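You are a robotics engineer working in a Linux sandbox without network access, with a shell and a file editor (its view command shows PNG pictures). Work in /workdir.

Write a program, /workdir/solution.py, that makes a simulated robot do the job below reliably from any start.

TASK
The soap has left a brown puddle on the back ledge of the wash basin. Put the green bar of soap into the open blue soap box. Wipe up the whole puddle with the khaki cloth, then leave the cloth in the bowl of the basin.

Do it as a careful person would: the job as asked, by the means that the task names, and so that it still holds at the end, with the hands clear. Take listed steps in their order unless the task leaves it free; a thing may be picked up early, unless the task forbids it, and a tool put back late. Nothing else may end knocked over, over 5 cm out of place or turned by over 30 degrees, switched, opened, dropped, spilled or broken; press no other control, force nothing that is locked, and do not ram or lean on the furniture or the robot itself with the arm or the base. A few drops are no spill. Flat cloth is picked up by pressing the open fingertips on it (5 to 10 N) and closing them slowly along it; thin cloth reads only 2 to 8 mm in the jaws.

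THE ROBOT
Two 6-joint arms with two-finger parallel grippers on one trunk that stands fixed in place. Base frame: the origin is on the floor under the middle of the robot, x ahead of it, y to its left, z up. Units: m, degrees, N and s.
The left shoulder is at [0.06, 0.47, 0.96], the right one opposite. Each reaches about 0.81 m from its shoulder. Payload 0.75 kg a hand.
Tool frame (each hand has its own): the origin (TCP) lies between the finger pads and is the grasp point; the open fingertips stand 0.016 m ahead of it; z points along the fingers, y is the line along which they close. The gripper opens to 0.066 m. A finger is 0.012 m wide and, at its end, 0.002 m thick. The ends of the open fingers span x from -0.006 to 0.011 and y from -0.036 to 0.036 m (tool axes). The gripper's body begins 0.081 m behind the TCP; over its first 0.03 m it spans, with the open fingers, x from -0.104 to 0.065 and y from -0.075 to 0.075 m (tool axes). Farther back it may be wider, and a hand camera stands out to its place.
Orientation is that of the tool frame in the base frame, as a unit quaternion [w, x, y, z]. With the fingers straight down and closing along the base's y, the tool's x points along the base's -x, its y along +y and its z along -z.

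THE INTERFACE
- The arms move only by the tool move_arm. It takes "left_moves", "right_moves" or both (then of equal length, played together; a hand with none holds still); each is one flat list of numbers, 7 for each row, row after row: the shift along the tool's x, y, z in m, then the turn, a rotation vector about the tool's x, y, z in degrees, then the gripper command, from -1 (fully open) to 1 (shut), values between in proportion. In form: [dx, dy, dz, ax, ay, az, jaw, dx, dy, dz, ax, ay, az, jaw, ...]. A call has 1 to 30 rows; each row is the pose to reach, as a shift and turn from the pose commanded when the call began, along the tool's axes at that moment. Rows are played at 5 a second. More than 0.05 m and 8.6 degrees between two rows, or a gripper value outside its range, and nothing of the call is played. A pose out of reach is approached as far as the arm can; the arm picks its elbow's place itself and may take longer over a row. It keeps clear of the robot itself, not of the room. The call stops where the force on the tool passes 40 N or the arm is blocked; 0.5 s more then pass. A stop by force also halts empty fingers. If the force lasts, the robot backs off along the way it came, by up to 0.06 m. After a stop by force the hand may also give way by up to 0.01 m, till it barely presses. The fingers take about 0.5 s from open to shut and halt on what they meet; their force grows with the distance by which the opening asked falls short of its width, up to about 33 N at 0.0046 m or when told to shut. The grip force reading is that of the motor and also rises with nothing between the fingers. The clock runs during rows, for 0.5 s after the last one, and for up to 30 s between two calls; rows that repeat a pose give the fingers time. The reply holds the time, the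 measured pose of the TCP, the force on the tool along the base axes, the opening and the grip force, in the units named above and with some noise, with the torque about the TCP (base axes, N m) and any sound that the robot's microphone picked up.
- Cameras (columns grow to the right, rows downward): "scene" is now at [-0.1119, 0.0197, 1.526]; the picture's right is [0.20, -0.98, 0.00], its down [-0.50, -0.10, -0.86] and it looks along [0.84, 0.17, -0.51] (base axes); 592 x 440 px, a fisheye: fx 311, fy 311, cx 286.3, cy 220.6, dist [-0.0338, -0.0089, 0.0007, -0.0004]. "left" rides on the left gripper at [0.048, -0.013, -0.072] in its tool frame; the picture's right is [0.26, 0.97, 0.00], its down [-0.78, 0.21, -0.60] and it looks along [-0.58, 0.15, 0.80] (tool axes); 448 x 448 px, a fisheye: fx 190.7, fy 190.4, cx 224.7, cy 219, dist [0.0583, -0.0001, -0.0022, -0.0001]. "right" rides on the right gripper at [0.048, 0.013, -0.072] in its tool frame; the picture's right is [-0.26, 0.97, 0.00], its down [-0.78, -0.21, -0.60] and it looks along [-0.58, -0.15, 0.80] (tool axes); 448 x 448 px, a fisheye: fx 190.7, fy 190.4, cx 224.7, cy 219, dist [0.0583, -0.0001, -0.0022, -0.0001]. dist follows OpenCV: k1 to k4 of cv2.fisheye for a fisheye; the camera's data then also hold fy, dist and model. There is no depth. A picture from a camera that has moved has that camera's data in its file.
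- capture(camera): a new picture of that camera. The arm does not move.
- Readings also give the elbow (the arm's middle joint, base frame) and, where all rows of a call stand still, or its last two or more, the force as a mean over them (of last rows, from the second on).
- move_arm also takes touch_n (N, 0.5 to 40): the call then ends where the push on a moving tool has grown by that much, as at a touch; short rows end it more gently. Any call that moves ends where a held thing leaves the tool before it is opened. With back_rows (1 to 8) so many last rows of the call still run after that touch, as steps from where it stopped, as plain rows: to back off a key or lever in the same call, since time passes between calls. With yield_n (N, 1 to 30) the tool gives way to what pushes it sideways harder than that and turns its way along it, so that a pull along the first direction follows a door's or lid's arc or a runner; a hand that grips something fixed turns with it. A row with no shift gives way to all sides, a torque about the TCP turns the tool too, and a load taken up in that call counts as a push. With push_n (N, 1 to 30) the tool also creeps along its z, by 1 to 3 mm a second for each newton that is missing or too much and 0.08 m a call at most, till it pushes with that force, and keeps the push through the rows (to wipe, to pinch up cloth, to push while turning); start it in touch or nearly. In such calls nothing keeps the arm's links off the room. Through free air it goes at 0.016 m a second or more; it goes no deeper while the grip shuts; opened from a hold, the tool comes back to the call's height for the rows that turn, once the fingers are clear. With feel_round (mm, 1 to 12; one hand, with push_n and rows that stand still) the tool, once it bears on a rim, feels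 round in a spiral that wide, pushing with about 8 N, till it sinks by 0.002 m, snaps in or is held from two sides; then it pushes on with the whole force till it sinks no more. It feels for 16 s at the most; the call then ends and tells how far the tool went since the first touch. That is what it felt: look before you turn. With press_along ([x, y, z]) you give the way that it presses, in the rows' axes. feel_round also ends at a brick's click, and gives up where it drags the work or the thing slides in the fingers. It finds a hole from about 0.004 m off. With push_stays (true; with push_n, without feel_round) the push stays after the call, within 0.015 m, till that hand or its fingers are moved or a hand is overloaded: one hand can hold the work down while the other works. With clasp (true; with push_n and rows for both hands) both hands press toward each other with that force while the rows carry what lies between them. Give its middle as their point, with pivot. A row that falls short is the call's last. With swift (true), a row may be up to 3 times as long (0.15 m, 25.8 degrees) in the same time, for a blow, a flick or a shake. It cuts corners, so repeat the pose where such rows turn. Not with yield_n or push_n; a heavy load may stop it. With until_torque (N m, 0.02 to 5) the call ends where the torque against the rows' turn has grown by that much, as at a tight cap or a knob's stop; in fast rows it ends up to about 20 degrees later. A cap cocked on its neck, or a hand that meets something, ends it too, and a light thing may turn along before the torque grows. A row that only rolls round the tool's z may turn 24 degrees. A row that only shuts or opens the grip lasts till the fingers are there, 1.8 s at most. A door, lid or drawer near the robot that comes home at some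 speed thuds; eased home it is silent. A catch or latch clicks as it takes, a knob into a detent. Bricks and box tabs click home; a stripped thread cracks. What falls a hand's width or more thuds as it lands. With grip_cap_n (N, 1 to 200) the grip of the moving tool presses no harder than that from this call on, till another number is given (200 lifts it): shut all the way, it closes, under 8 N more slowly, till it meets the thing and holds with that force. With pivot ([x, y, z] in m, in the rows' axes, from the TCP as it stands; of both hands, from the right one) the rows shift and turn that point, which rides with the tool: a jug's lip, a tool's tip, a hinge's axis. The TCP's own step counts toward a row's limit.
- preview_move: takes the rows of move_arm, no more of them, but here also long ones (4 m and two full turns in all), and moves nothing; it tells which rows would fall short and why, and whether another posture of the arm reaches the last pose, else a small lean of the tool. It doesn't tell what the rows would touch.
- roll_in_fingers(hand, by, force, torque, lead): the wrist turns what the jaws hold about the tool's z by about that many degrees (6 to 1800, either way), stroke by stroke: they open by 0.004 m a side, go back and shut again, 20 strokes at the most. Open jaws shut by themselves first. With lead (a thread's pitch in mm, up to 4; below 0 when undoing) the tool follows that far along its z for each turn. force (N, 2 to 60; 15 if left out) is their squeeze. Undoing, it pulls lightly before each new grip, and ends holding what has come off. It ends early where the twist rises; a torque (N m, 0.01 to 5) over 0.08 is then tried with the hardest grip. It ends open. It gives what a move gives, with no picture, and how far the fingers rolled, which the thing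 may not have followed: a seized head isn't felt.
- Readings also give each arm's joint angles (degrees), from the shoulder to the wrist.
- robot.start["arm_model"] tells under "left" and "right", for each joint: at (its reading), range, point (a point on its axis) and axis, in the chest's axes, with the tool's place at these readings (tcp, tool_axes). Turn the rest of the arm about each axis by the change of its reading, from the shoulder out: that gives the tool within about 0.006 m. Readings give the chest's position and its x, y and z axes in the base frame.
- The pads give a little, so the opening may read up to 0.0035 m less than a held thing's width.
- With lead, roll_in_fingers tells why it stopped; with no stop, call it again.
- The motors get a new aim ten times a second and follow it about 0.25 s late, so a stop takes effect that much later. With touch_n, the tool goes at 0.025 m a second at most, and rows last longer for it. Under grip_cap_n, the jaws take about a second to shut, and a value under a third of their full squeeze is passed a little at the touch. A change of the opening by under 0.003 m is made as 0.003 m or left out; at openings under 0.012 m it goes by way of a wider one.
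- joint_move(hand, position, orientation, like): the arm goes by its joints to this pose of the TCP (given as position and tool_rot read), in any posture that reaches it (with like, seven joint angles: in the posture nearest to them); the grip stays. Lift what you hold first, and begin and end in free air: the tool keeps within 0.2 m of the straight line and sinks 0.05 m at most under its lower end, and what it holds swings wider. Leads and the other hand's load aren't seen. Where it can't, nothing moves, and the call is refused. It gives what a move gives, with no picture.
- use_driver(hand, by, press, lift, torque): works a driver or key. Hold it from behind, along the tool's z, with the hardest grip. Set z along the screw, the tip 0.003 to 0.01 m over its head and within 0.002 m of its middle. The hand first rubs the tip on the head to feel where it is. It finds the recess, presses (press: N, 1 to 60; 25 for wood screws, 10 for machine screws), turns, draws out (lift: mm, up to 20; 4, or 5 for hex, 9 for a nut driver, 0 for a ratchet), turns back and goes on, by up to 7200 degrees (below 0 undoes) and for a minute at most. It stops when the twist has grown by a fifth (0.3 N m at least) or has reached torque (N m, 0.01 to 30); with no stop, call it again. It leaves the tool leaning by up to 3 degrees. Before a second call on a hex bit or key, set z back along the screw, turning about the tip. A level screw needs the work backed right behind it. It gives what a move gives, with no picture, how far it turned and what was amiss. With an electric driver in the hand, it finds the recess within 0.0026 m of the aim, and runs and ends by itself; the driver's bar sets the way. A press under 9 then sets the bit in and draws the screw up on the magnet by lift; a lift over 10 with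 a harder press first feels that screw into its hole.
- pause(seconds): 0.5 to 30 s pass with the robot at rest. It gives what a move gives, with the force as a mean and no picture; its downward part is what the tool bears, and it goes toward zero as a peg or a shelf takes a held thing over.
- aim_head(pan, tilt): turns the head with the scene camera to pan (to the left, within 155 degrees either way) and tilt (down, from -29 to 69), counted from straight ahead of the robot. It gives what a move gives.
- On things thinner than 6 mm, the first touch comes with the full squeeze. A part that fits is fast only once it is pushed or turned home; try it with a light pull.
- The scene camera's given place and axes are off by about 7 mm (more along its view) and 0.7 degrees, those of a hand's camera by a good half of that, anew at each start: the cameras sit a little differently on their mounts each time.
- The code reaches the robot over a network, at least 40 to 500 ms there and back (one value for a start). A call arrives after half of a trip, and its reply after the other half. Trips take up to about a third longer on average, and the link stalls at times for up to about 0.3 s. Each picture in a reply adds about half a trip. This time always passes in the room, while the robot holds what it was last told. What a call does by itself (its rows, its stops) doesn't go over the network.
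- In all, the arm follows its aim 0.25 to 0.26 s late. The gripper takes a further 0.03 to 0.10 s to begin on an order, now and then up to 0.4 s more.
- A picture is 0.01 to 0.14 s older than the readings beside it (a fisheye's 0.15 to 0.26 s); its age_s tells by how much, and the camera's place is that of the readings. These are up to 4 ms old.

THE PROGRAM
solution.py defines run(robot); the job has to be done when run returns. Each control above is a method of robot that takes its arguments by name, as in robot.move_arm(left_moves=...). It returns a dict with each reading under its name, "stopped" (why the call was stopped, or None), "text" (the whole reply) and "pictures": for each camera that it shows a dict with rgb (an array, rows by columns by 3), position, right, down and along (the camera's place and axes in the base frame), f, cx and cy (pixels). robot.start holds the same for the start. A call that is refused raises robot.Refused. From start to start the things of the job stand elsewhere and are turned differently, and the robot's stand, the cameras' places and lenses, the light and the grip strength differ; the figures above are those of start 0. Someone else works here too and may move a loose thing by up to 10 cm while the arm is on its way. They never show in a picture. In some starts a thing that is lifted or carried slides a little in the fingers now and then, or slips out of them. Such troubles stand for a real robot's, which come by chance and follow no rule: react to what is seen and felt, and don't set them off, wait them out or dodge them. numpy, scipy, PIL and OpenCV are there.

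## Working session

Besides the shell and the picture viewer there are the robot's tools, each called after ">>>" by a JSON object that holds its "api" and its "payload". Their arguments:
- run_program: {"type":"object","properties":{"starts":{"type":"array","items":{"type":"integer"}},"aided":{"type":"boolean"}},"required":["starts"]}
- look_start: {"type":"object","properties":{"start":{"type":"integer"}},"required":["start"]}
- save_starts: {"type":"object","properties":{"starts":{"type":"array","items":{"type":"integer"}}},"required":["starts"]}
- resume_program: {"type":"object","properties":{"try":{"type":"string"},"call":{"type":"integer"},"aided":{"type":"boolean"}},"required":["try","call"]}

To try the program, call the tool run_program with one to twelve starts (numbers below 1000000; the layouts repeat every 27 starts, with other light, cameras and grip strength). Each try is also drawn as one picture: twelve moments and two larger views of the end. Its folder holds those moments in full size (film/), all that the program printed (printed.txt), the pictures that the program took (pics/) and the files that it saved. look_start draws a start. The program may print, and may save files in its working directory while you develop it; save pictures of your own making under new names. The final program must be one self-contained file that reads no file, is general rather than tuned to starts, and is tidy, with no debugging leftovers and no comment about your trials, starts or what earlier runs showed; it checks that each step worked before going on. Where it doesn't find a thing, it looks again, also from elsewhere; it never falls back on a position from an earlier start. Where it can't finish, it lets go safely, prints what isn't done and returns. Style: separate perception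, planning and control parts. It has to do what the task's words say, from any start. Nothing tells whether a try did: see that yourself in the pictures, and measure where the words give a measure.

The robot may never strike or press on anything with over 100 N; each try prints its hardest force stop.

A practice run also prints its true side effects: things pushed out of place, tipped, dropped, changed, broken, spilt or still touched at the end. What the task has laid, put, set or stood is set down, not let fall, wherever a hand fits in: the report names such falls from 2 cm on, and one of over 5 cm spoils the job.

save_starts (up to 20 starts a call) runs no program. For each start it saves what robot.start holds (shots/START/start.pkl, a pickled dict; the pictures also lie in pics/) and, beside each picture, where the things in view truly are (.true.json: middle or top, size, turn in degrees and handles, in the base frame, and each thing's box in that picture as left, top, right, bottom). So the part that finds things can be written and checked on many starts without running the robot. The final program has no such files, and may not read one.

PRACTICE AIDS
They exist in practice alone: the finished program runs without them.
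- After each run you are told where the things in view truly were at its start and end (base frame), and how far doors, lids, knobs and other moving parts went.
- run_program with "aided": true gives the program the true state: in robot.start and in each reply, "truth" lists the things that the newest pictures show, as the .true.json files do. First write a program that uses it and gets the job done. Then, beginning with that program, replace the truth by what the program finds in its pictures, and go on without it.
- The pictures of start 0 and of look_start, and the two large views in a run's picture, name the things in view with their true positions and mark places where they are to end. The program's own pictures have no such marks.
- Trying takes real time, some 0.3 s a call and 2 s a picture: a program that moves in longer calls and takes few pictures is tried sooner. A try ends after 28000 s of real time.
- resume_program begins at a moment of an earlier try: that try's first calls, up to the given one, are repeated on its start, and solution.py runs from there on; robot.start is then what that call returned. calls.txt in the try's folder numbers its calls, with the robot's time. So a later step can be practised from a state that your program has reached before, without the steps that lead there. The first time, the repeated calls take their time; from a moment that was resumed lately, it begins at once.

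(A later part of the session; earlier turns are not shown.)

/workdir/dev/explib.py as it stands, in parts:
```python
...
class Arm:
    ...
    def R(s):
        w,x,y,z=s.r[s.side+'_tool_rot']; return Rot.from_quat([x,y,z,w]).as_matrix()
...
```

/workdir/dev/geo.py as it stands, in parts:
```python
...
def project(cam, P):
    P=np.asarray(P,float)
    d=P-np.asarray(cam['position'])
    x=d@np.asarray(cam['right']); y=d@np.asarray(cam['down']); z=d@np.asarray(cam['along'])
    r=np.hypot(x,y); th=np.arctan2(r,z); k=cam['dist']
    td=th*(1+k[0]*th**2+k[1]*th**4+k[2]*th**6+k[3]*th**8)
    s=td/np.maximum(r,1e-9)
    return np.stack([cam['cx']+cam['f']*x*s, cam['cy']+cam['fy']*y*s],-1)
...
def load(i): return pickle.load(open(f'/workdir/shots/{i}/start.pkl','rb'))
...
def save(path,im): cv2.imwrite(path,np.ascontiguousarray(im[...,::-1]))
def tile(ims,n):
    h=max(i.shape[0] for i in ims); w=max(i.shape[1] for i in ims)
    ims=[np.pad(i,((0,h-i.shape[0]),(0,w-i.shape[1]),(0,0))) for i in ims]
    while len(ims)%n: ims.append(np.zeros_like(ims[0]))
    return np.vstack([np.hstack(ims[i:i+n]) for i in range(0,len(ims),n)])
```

View /workdir/dev/a.png

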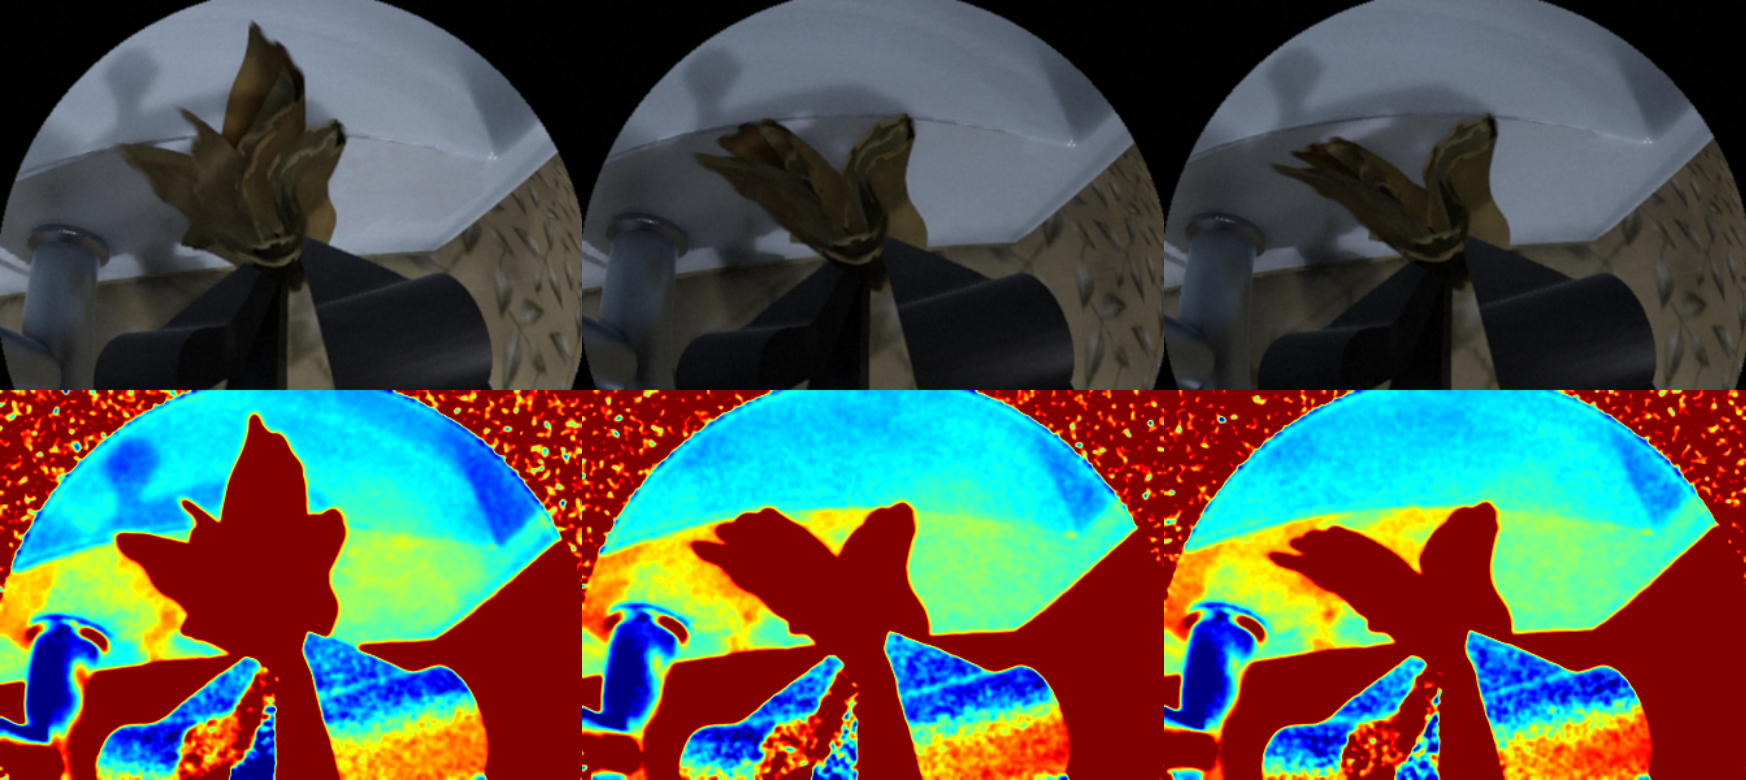

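View /workdir/dev/b.png

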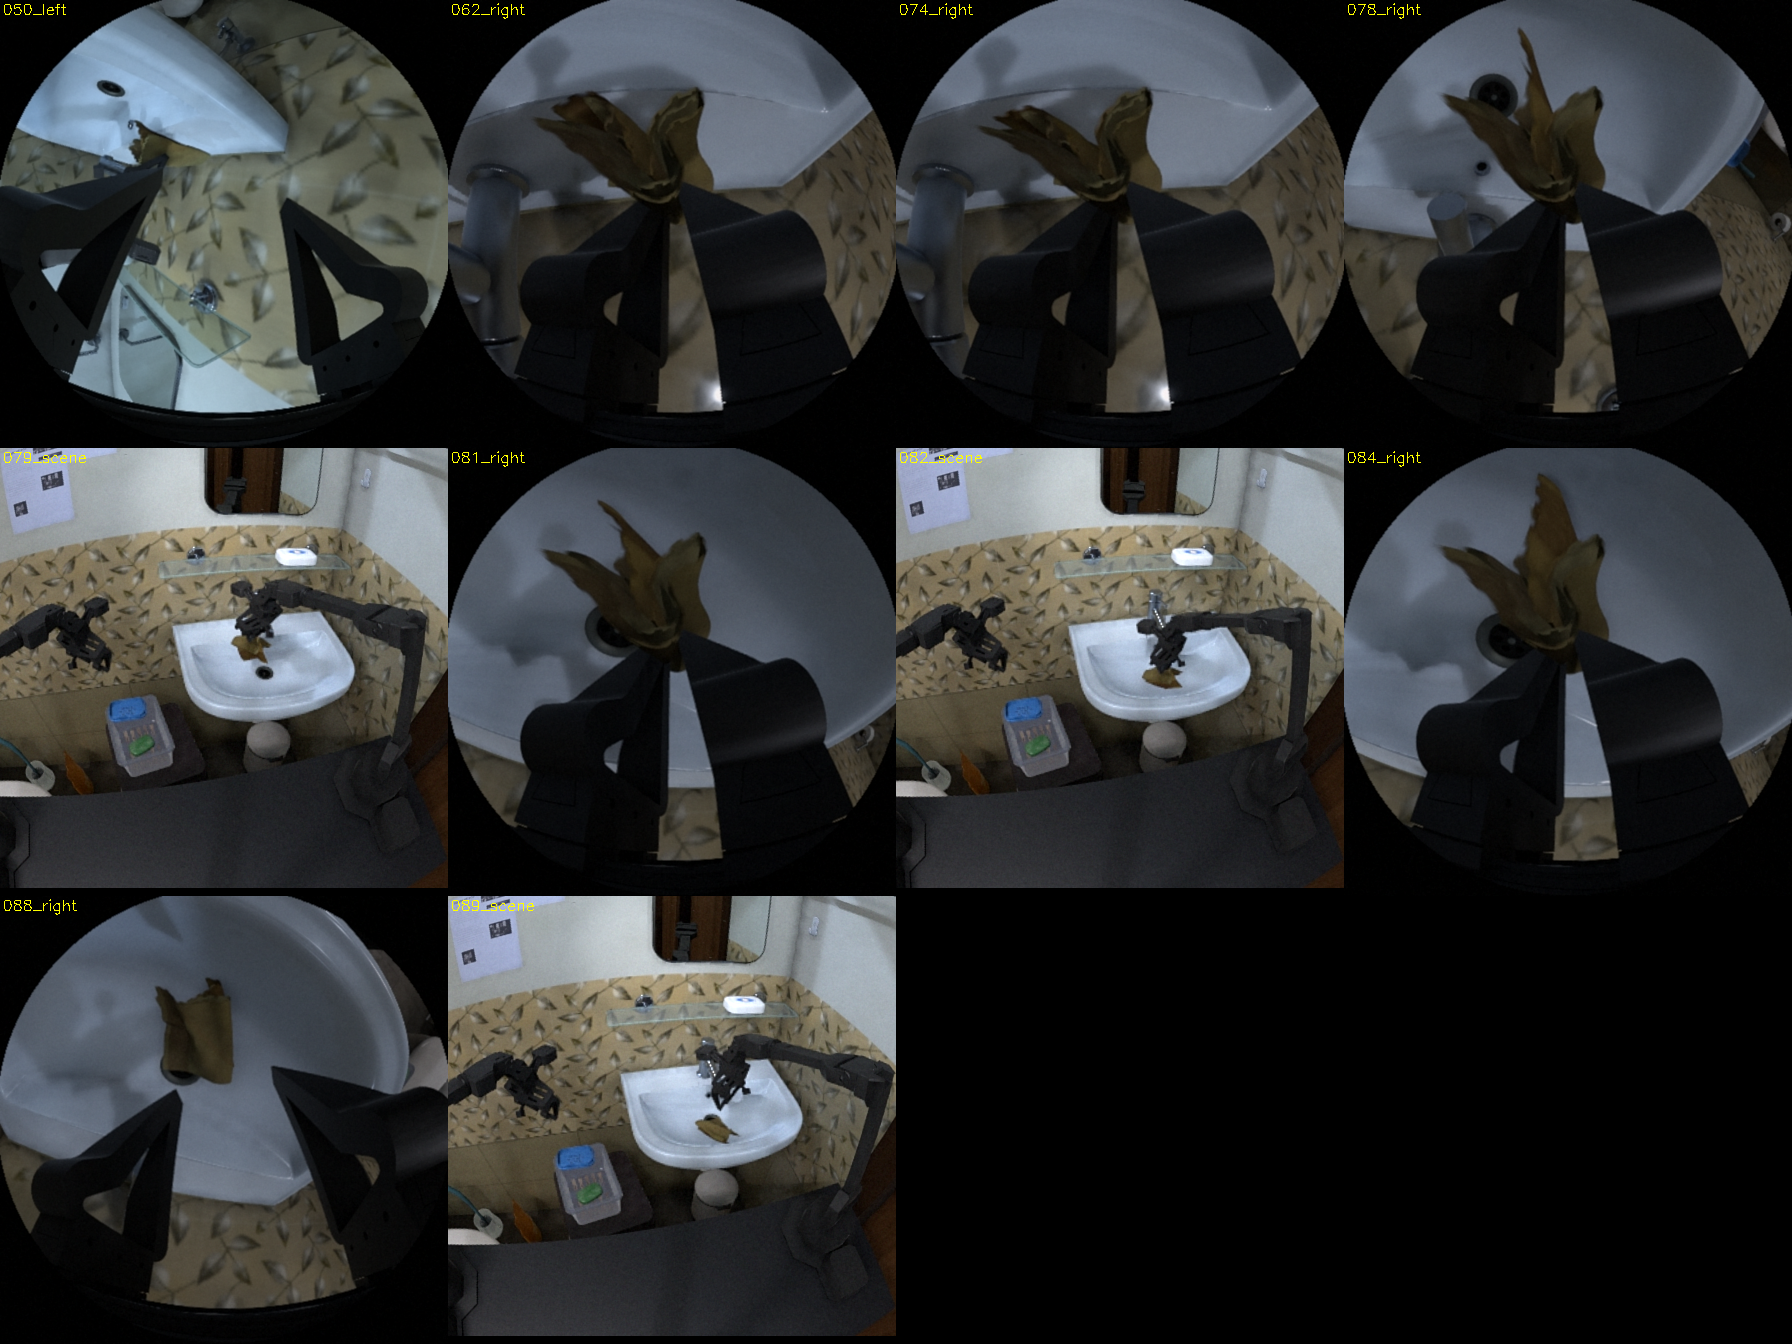

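```bash
cd /workdir/dev; cat > t1.py <<'E'
from geo import *
from scipy.spatial.transform import Rotation as Rot
np.set_printoptions(precision=4,suppress=True,linewidth=200)
ims=[]
for i in range(27):
    s=load(i)
    for side in ['left','right']:
        c=s['pictures'][side]; w,x,y,z=s[side+'_tool_rot']; R=Rot.from_quat([x,y,z,w]).as_matrix(); p=np.array(s[side+'_position'])
        if i<8: print(i,side,R.T@(c['position']-p),R.T@c['along'],R.T@c['right'],c['f'],c['cx'],c['cy'],c['dist'],c['rgb'].shape, s[side+'_opening'])
        if i<10:
            S=3
            im=cv2.resize(np.clip((c['rgb']/255.)**0.6*255,0,255).astype(np.uint8),None,fx=S,fy=S,interpolation=cv2.INTER_CUBIC)
            for sy in(1,-1):
                P=np.array([[-0.006,0.033*sy,0.016],[0.006,0.033*sy,0.016],[0.006,0.035*sy,0.016]])
                uv=(project(c,p+P@R.T)+0.5)*S-0.5
                cv2.polylines(im,[np.round(uv*8).astype(np.int32)],False,(255,0,0),1,cv2.LINE_AA,3)
            ims.append(im[145*S:245*S,(150 if side=='left' else 140)*S-30:(150 if side=='left' else 140)*S+460][:,:470])
    sc=s['pictures']['scene']
    if i<8: print('   scene',sc['position'],sc['f'],sc['cx'],sc['cy'],sc['rgb'].shape,s['head pan, tilt'])
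save('a.png',tile(ims,4))
E
python3 t1.py
```

```text
0 left [ 0.0488 -0.0128 -0.0724] [-0.5768  0.1524  0.8025] [0.2559 0.9667 0.0004] 190.7 224.7 219.0 [ 0.0583 -0.0001 -0.0022 -0.0001] (448, 448, 3) 0.066
0 right [ 0.0502  0.0136 -0.0719] [-0.576  -0.1548  0.8026] [-0.2574  0.9663  0.0017] 190.7 224.7 219.0 [ 0.0583 -0.0001 -0.0022 -0.0001] (448, 448, 3) 0.066
   scene [-0.1119  0.0197  1.526 ] 311.0 286.3 220.6 (440, 592, 3) [11.7, 30.9]
1 left [ 0.0488 -0.0128 -0.0723] [-0.5769  0.1517  0.8026] [0.2573 0.9664 0.0023] 190.7 224.7 219.0 [ 0.0583 -0.0001 -0.0022 -0.0001] (448, 448, 3) 0.066
1 right [ 0.0503  0.0136 -0.0718] [-0.5767 -0.1535  0.8024] [-0.2543  0.9672  0.0021] 190.7 224.7 219.0 [ 0.0583 -0.0001 -0.0022 -0.0001] (448, 448, 3) 0.066
   scene [-0.1516 -0.028   1.475 ] 311.0 286.3 220.6 (440, 592, 3) [-26.8, 66.5]
2 left [ 0.049  -0.0125 -0.0724] [-0.5759  0.1541  0.8029] [ 0.2564  0.9665 -0.0016] 190.7 224.7 219.0 [ 0.0583 -0.0001 -0.0022 -0.0001] (448, 448, 3) 0.0661
2 right [ 0.0501  0.0132 -0.0717] [-0.5757 -0.1496  0.8038] [-0.2547  0.9669 -0.0024] 190.7 224.7 219.0 [ 0.0583 -0.0001 -0.0022 -0.0001] (448, 448, 3) 0.0661
   scene [-0.1321 -0.0231  1.4908] 311.0 286.3 220.6 (440, 592, 3) [-17.2, 53.6]
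3 left [ 0.0488 -0.0129 -0.0722] [-0.5756  0.1519  0.8036] [ 0.2547  0.967  -0.0004] 190.7 224.7 219.0 [ 0.0583 -0.0001 -0.0022 -0.0001] (448, 448, 3) 0.066
3 right [ 0.0502  0.0135 -0.0719] [-0.5744 -0.1538  0.8039] [-0.258   0.9661  0.0004] 190.7 224.7 219.0 [ 0.0583 -0.0001 -0.0022 -0.0001] (448, 448, 3) 0.066
   scene [-0.11    0.0012  1.5259] 311.0 286.3 220.6 (440, 592, 3) [0.7, 31.0]
4 left [ 0.0488 -0.0129 -0.0725] [-0.5769  0.1527  0.8025] [0.2566 0.9666 0.0005] 190.7 224.7 219.0 [ 0.0583 -0.0001 -0.0022 -0.0001] (448, 448, 3) 0.066
4 right [ 0.0501  0.0134 -0.0719] [-0.5773 -0.1522  0.8023] [-0.2568  0.9664 -0.0014] 190.7 224.7 219.0 [ 0.0583 -0.0001 -0.0022 -0.0001] (448, 448, 3) 0.066
   scene [-0.1492  0.0111  1.4726] 311.0 286.3 220.6 (440, 592, 3) [10.8, 68.8]
5 left [ 0.049  -0.0129 -0.0725] [-0.5755  0.1517  0.8035] [0.2563 0.9666 0.0011] 190.7 224.7 219.0 [ 0.0583 -0.0001 -0.0022 -0.0001] (448, 448, 3) 0.066
5 right [ 0.05    0.0134 -0.0718] [-0.5765 -0.1539  0.8025] [-0.2559  0.9667  0.0014] 190.7 224.7 219.0 [ 0.0583 -0.0001 -0.0022 -0.0001] (448, 448, 3) 0.066
   scene [-0.1513 -0.0188  1.4726] 311.0 286.3 220.6 (440, 592, 3) [-18.7, 68.8]
6 left [ 0.049  -0.0125 -0.0721] [-0.5755  0.1539  0.8032] [ 0.257   0.9664 -0.0011] 190.7 224.7 219.0 [ 0.0583 -0.0001 -0.0022 -0.0001] (448, 448, 3) 0.0661
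6 right [ 0.0505  0.0136 -0.0719] [-0.5774 -0.154   0.8017] [-0.2553  0.9668  0.0017] 190.7 224.7 219.0 [ 0.0583 -0.0001 -0.0022 -0.0001] (448, 448, 3) 0.0661
   scene [-0.1233 -0.0391  1.5133] 311.0 286.3 220.6 (440, 592, 3) [-25.0, 38.6]
7 left [ 0.0489 -0.0129 -0.0724] [-0.5782  0.1537  0.8013] [ 0.255   0.967  -0.0015] 190.7 224.7 219.0 [ 0.0583 -0.0001 -0.0022 -0.0001] (448, 448, 3) 0.066
7 right [ 0.0503  0.0133 -0.0718] [-0.5775 -0.1515  0.8022] [-0.2573  0.9663 -0.0028] 190.7 224.7 219.0 [ 0.0583 -0.0001 -0.0022 -0.0001] (448, 448, 3) 0.066
   scene [-0.1306 -0.0389  1.5011] 311.0 286.3 220.6 (440, 592, 3) [-27.0, 46.4]
```

View /workdir/dev/a.png

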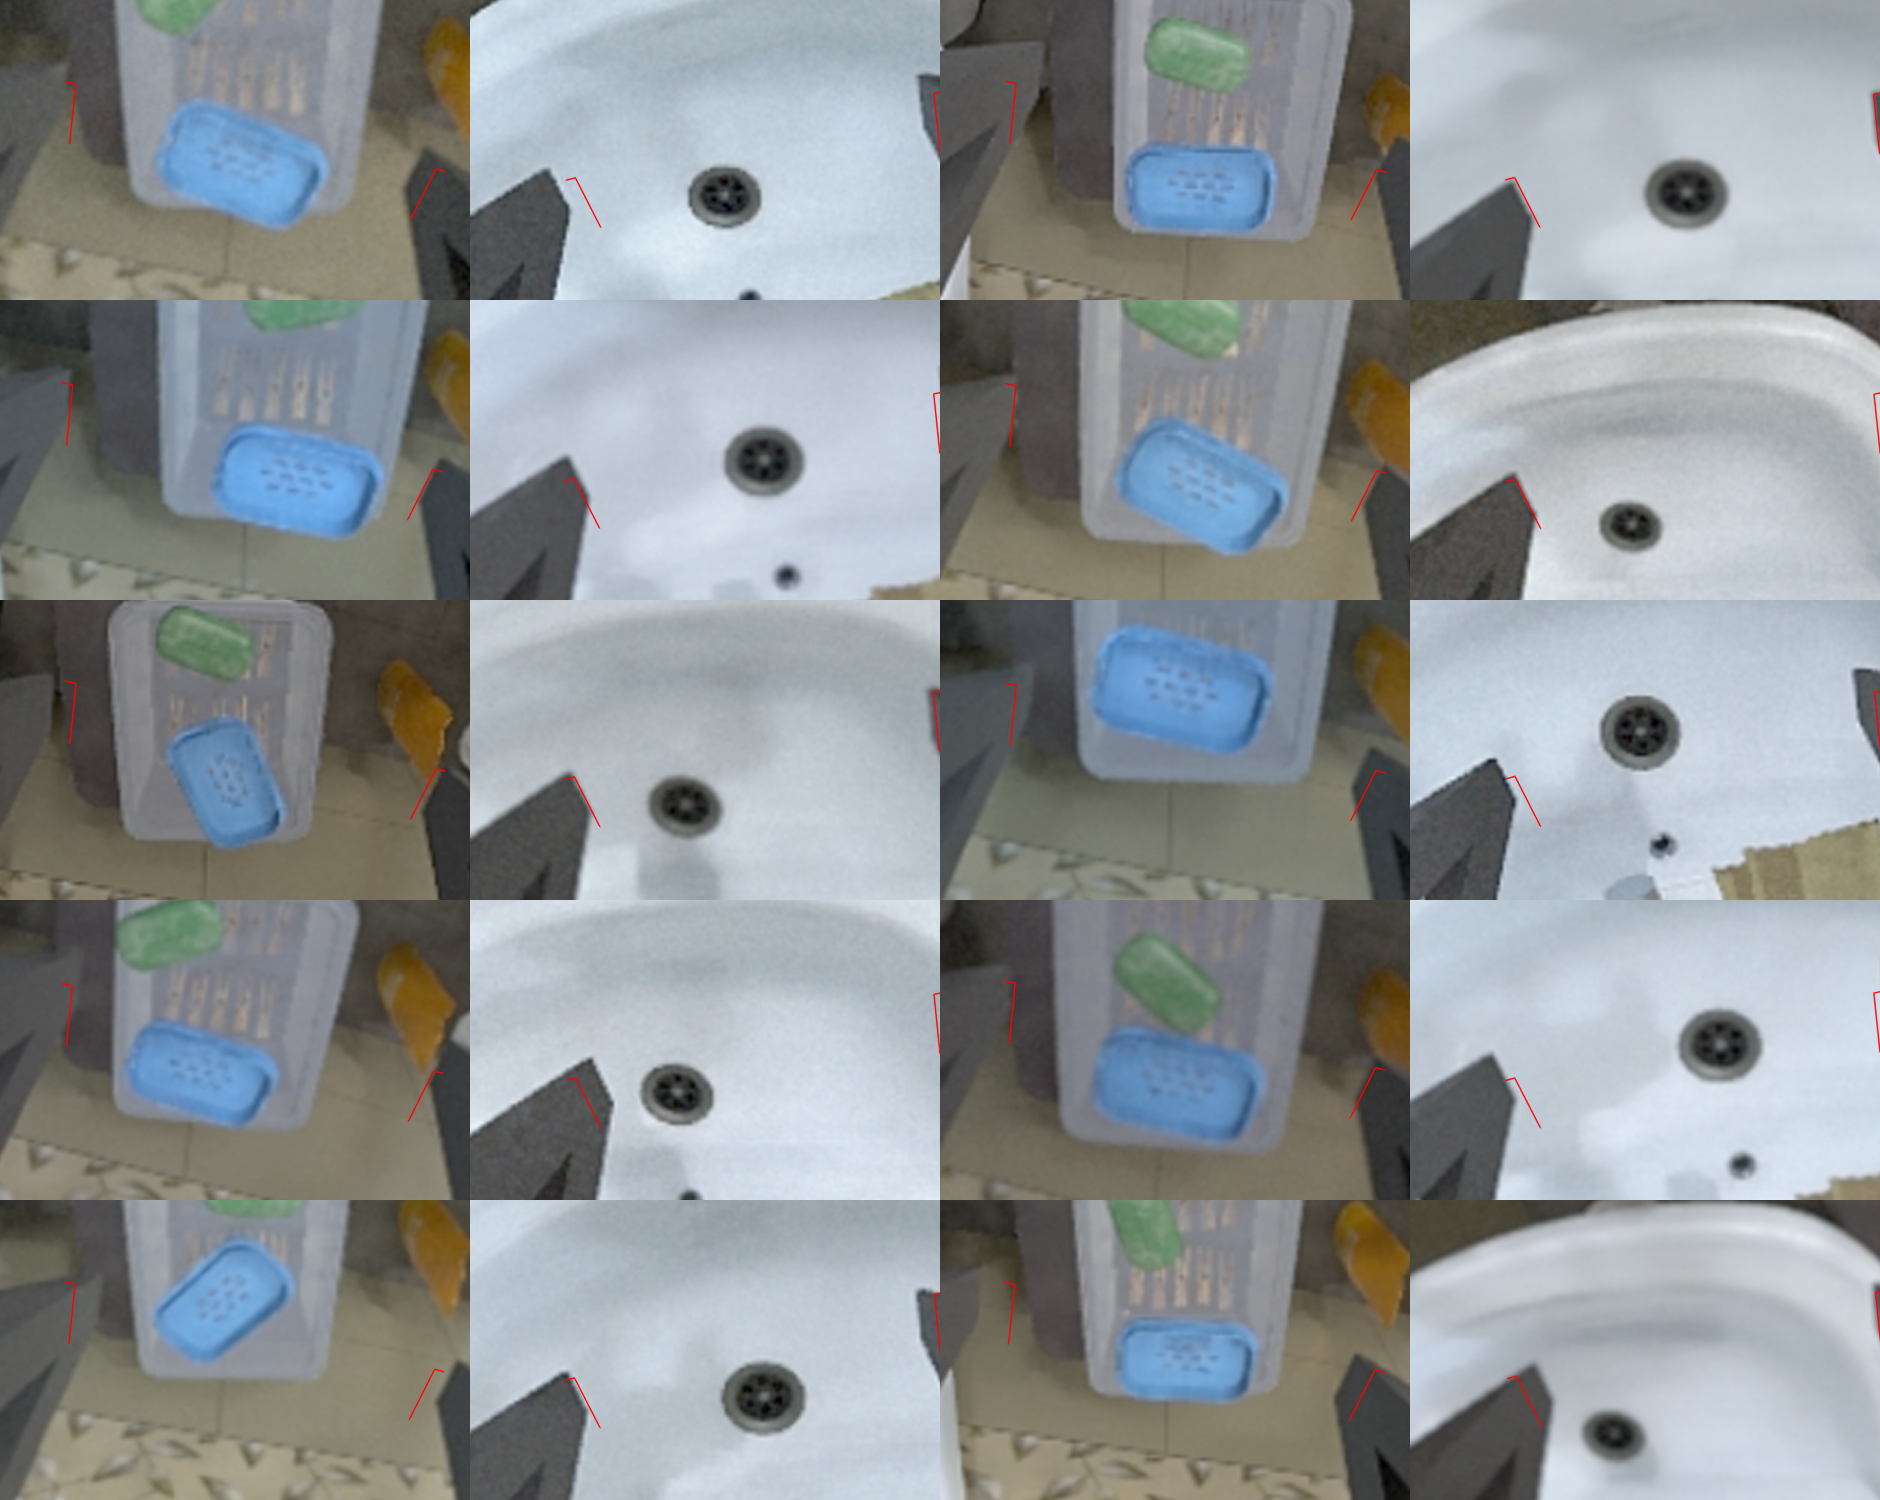

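```bash
cd /workdir/dev; cat > fing.py <<'E'
from geo import *
from scipy.spatial.transform import Rotation as Rot
from scipy.optimize import least_squares
from scipy.ndimage import map_coordinates
np.set_printoptions(precision=4,suppress=True,linewidth=200)
def toolcam(s,side):
    c=dict(s['pictures'][side]); w,x,y,z=s[side+'_tool_rot']; R=Rot.from_quat([x,y,z,w]).as_matrix(); p=np.array(s[side+'_position'])
    c['position']=R.T@(c['position']-p)
    for k in('right','down','along'): c[k]=R.T@c[k]
    return c
data=[]
for i in range(27):
    c=toolcam(load(i),'right'); g=c['rgb'].astype(np.float32).mean(-1)
    g4=cv2.resize(g,None,fx=4,fy=4,interpolation=cv2.INTER_CUBIC)
    pts={}
    for sy in(1,-1):
        tip=project(c,np.array([0.006,0.034*sy,0.016]))
        u,v=np.round(tip).astype(int); win=g[v-25:v+45,u-40:u+40]
        lo,hi=np.percentile(win,15),np.percentile(win,70)
        m=(g4<(lo+hi)/2).astype(np.uint8)
        n,lab=cv2.connectedComponents(m)
        q=project(c,np.array([0.0,0.040*sy,-0.012]))*4
        sub=lab[int(q[1])-20:int(q[1])+20,int(q[0])-20:int(q[0])+20]; k=np.bincount(sub[sub>0]).argmax()
        cs=max(cv2.findContours((lab==k).astype(np.uint8),cv2.RETR_EXTERNAL,cv2.CHAIN_APPROX_NONE)[0],key=len)[:,0]
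        P=(cs+0.5)/4-0.5
        P=P[np.linalg.norm(P-tip-[0,8],axis=1)<42][::6]
        pts[sy]=P
    data.append((c,pts))
def model(th,sy):
    A=np.array([th[0],th[1],0.016]); B=np.array([th[2],0.033,0.016])
    C=A+np.array([th[3],th[4],-0.035]); D=B+np.array([th[5],0,-0.035])
    t=np.linspace(0,1,6)[:,None]
    return np.vstack([C+(A-C)*t,B+(D-B)*t])*[1,sy,1]
def dist(P,uv):
    a=uv[:-1]; d=uv[1:]-a
    t=np.clip(((P[:,None]-a)*d).sum(-1)/(d*d).sum(-1),0,1)
    e=P[:,None]-(a+t[...,None]*d); n=np.linalg.norm(e,axis=-1); k=n.argmin(1); r=np.arange(len(P))
    return n[r,k]*np.sign(e[r,k,0]*d[k,1]-e[r,k,1]*d[k,0])
def res(x):
    out=[]
    for i,(c,pts) in enumerate(data):
        t=x[6+3*i:9+3*i]
        for sy in(1,-1): out.append(dist(pts[sy],project(c,model(x,sy)-t)))
        out.append(t/0.004)
    out.append((x[0]+x[2])/0.001*np.ones(1))
    return np.concatenate(out)
x=np.r_[0.006,0.035,-0.006,0.005,0.012,-0.008,np.zeros(81)]
for fs in(4,1,0.5):
    r=least_squares(res,x,loss='cauchy',f_scale=fs,x_scale=0.001,max_nfev=15); x=r.x
    print(x[:6],np.median(np.abs(r.fun)))
T=x[6:].reshape(-1,3); print(T.mean(0),T.std(0)); print(T*1000)
ims=[]
for i in range(8):
    c,pts=data[i]; S=3; im=cv2.resize(c['rgb'],None,fx=S,fy=S,interpolation=cv2.INTER_CUBIC)
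    for sy in(1,-1):
        uv=(project(c,model(x,sy)-T[i])+0.5)*S-0.5
        cv2.polylines(im,[np.round(uv*8).astype(np.int32)],False,(255,0,0),1,cv2.LINE_AA,3)
    ims.append(im[140*S:270*S,90*S:370*S])
save('a.png',tile(ims,2))
E
python3 fing.py
```

```text
[ 0.006  0.035 -0.006  0.005  0.012 -0.008] 0.0
[ 0.006  0.035 -0.006  0.005  0.012 -0.008] 0.0
[ 0.006  0.035 -0.006  0.005  0.012 -0.008] 0.0
[0. 0. 0.] [0. 0. 0.]
[[0. 0. 0.]
 [0. 0. 0.]
 [0. 0. 0.]
 [0. 0. 0.]
 [0. 0. 0.]
 [0. 0. 0.]
 [0. 0. 0.]
 [0. 0. 0.]
 [0. 0. 0.]
 [0. 0. 0.]
 [0. 0. 0.]
 [0. 0. 0.]
 [0. 0. 0.]
 [0. 0. 0.]
 [0. 0. 0.]
 [0. 0. 0.]
 [0. 0. 0.]
 [0. 0. 0.]
 [0. 0. 0.]
 [0. 0. 0.]
 [0. 0. 0.]
 [0. 0. 0.]
 [0. 0. 0.]
 [0. 0. 0.]
 [0. 0. 0.]
 [0. 0. 0.]
 [0. 0. 0.]]
```

View /workdir/dev/a.png

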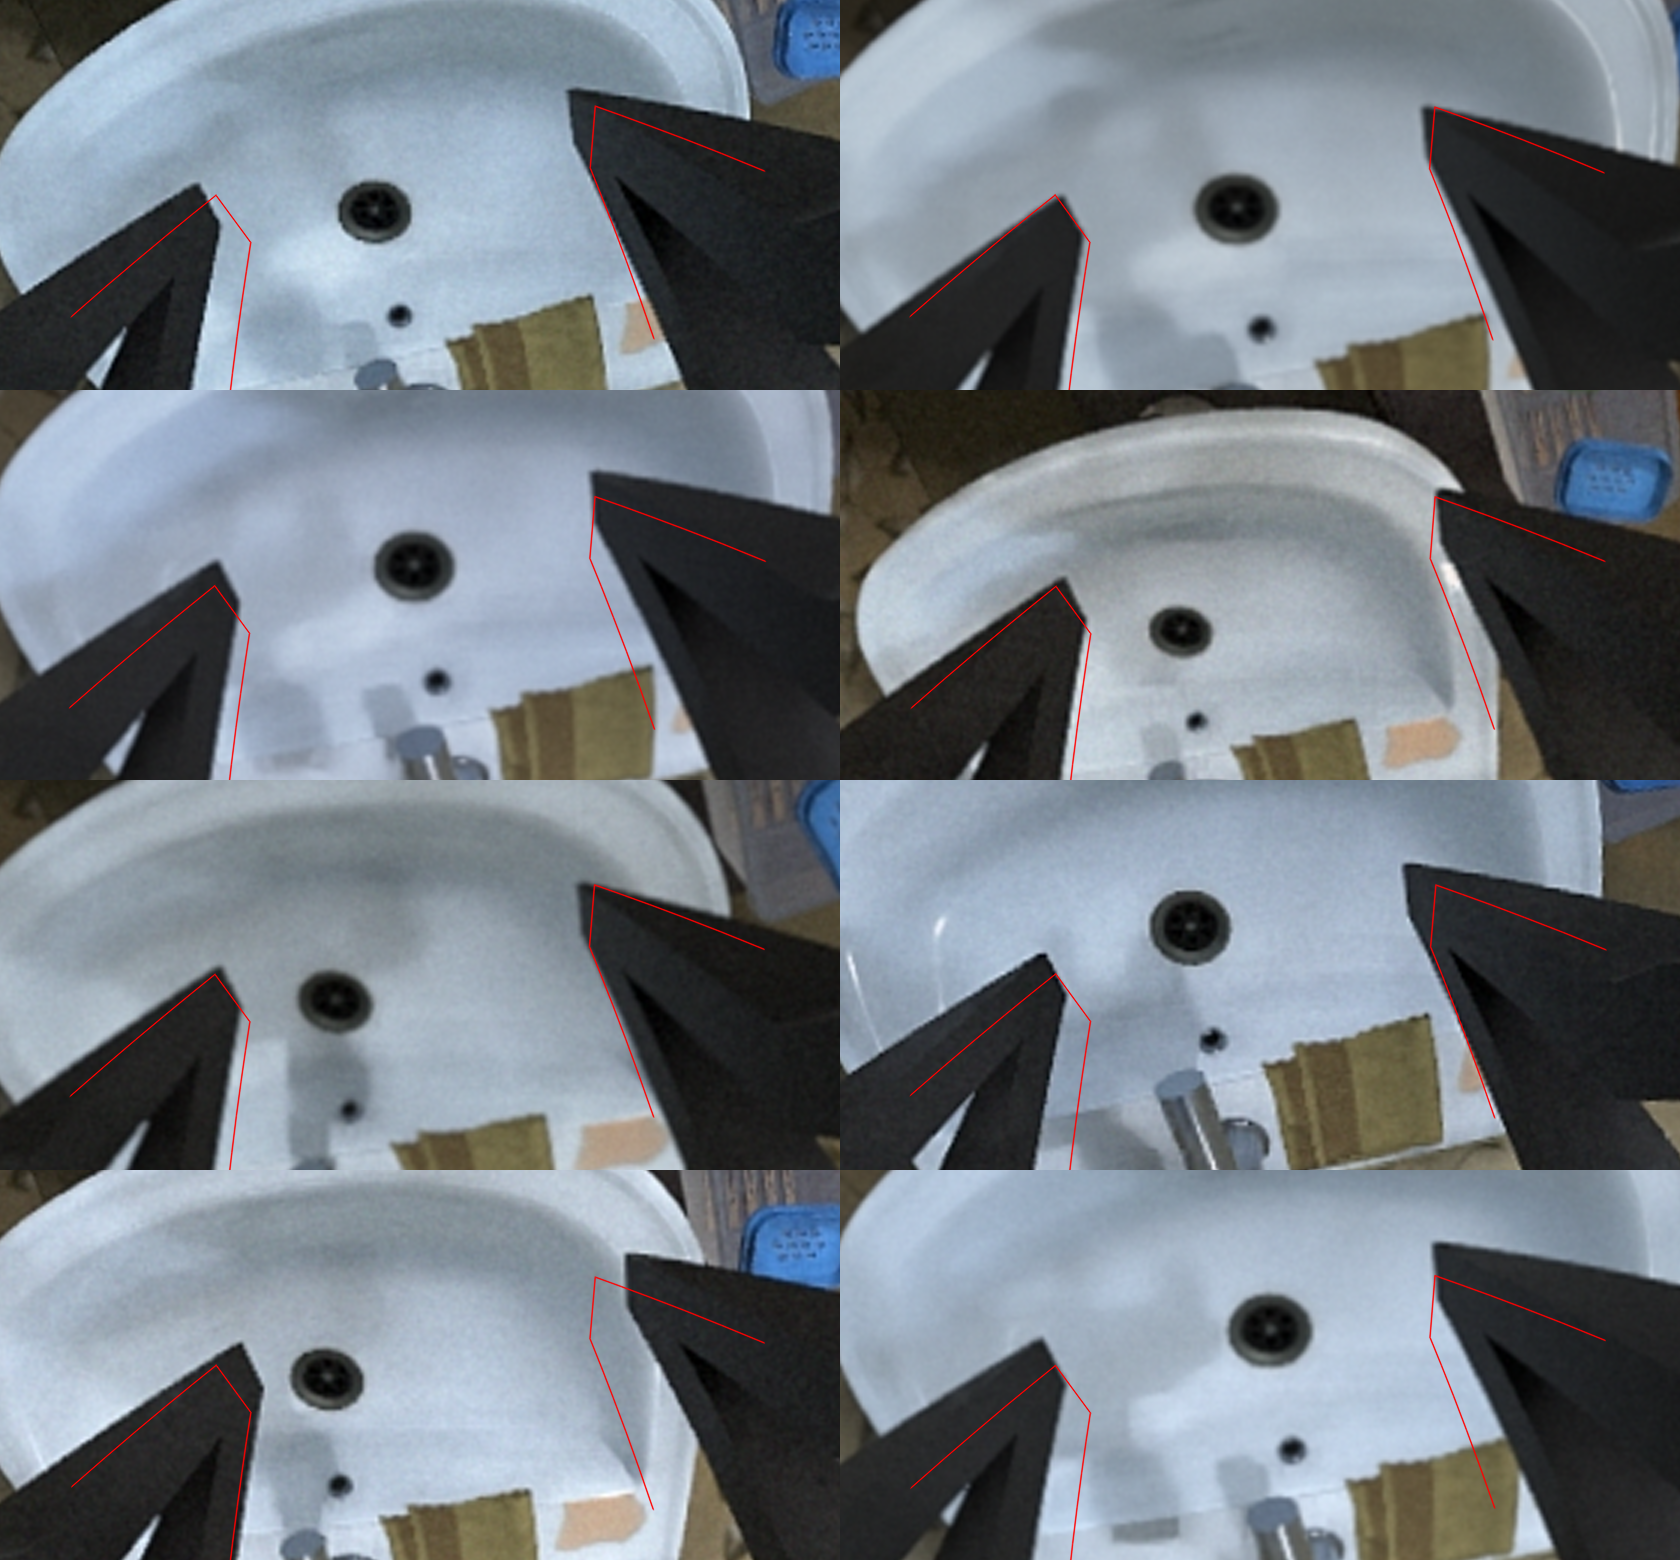

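```bash
cd /workdir/dev; python3 - <<'E'
s=open('fing.py').read()
s=s.replace("cs=max(cv2.findContours((lab==k).astype(np.uint8),cv2.RETR_EXTERNAL,cv2.CHAIN_APPROX_NONE)[0],key=len)[:,0]","cs=np.vstack(cv2.findContours((lab==k).astype(np.uint8),cv2.RETR_LIST,cv2.CHAIN_APPROX_NONE)[0])[:,0]")
s=s.replace("x=np.r_[0.006,0.035,-0.006,0.005,0.012,-0.008,np.zeros(81)]","x=np.r_[0.006,0.034,-0.005,0.008,0.012,-0.008,np.zeros(81)]")
s=s.replace("B=np.array([th[2],0.033,0.016])","B=np.array([th[2],th[1]-0.0005,0.016])")
s=s.replace("print(T*1000)","print((T*1000).round(1).T)")
s=s.replace("for i in range(8):\n    c,pts","for i in range(4):\n    c,pts")
open('fing.py','w').write(s)
E
python3 fing.py
```

```text
[ 0.0105  0.0327  0.0007  0.0022  0.0272 -0.0073] 0.5183415610615646
[ 0.011   0.0332  0.0015  0.006   0.0183 -0.007 ] 0.3436866164573411
[ 0.0113  0.0334  0.0019  0.0062  0.0178 -0.0071] 0.30993777093911246
[ 0.0008 -0.001  -0.0005] [0.0033 0.0022 0.0046]
[[  0.4   4.6   0.2   2.5   4.7   1.2   0.4  -3.    5.3   6.5   3.6  -1.9  -1.6   4.   -1.3  -4.5  -1.6  -2.   -0.6  -0.1   2.9  -3.8  -0.3  -2.1   2.9  -4.2   8.1]
 [  2.2  -0.4  -1.6  -2.    0.9   2.6  -6.5  -1.    2.5  -1.6   1.1   0.2  -0.3  -0.4  -2.3  -1.7  -3.6  -5.3  -2.3  -0.4  -0.9  -1.8  -0.3  -3.4  -2.2   0.9   1.8]
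 [  1.6   0.9   0.5   2.3  -1.2  -2.4   3.1   4.7  -3.4  -6.5   3.    4.2   1.6   1.6  -0.1   4.8  -6.    8.2  -0.2  -8.6  -4.5  -3.4  -1.8   1.8  -7.5   5.  -11.6]]
```

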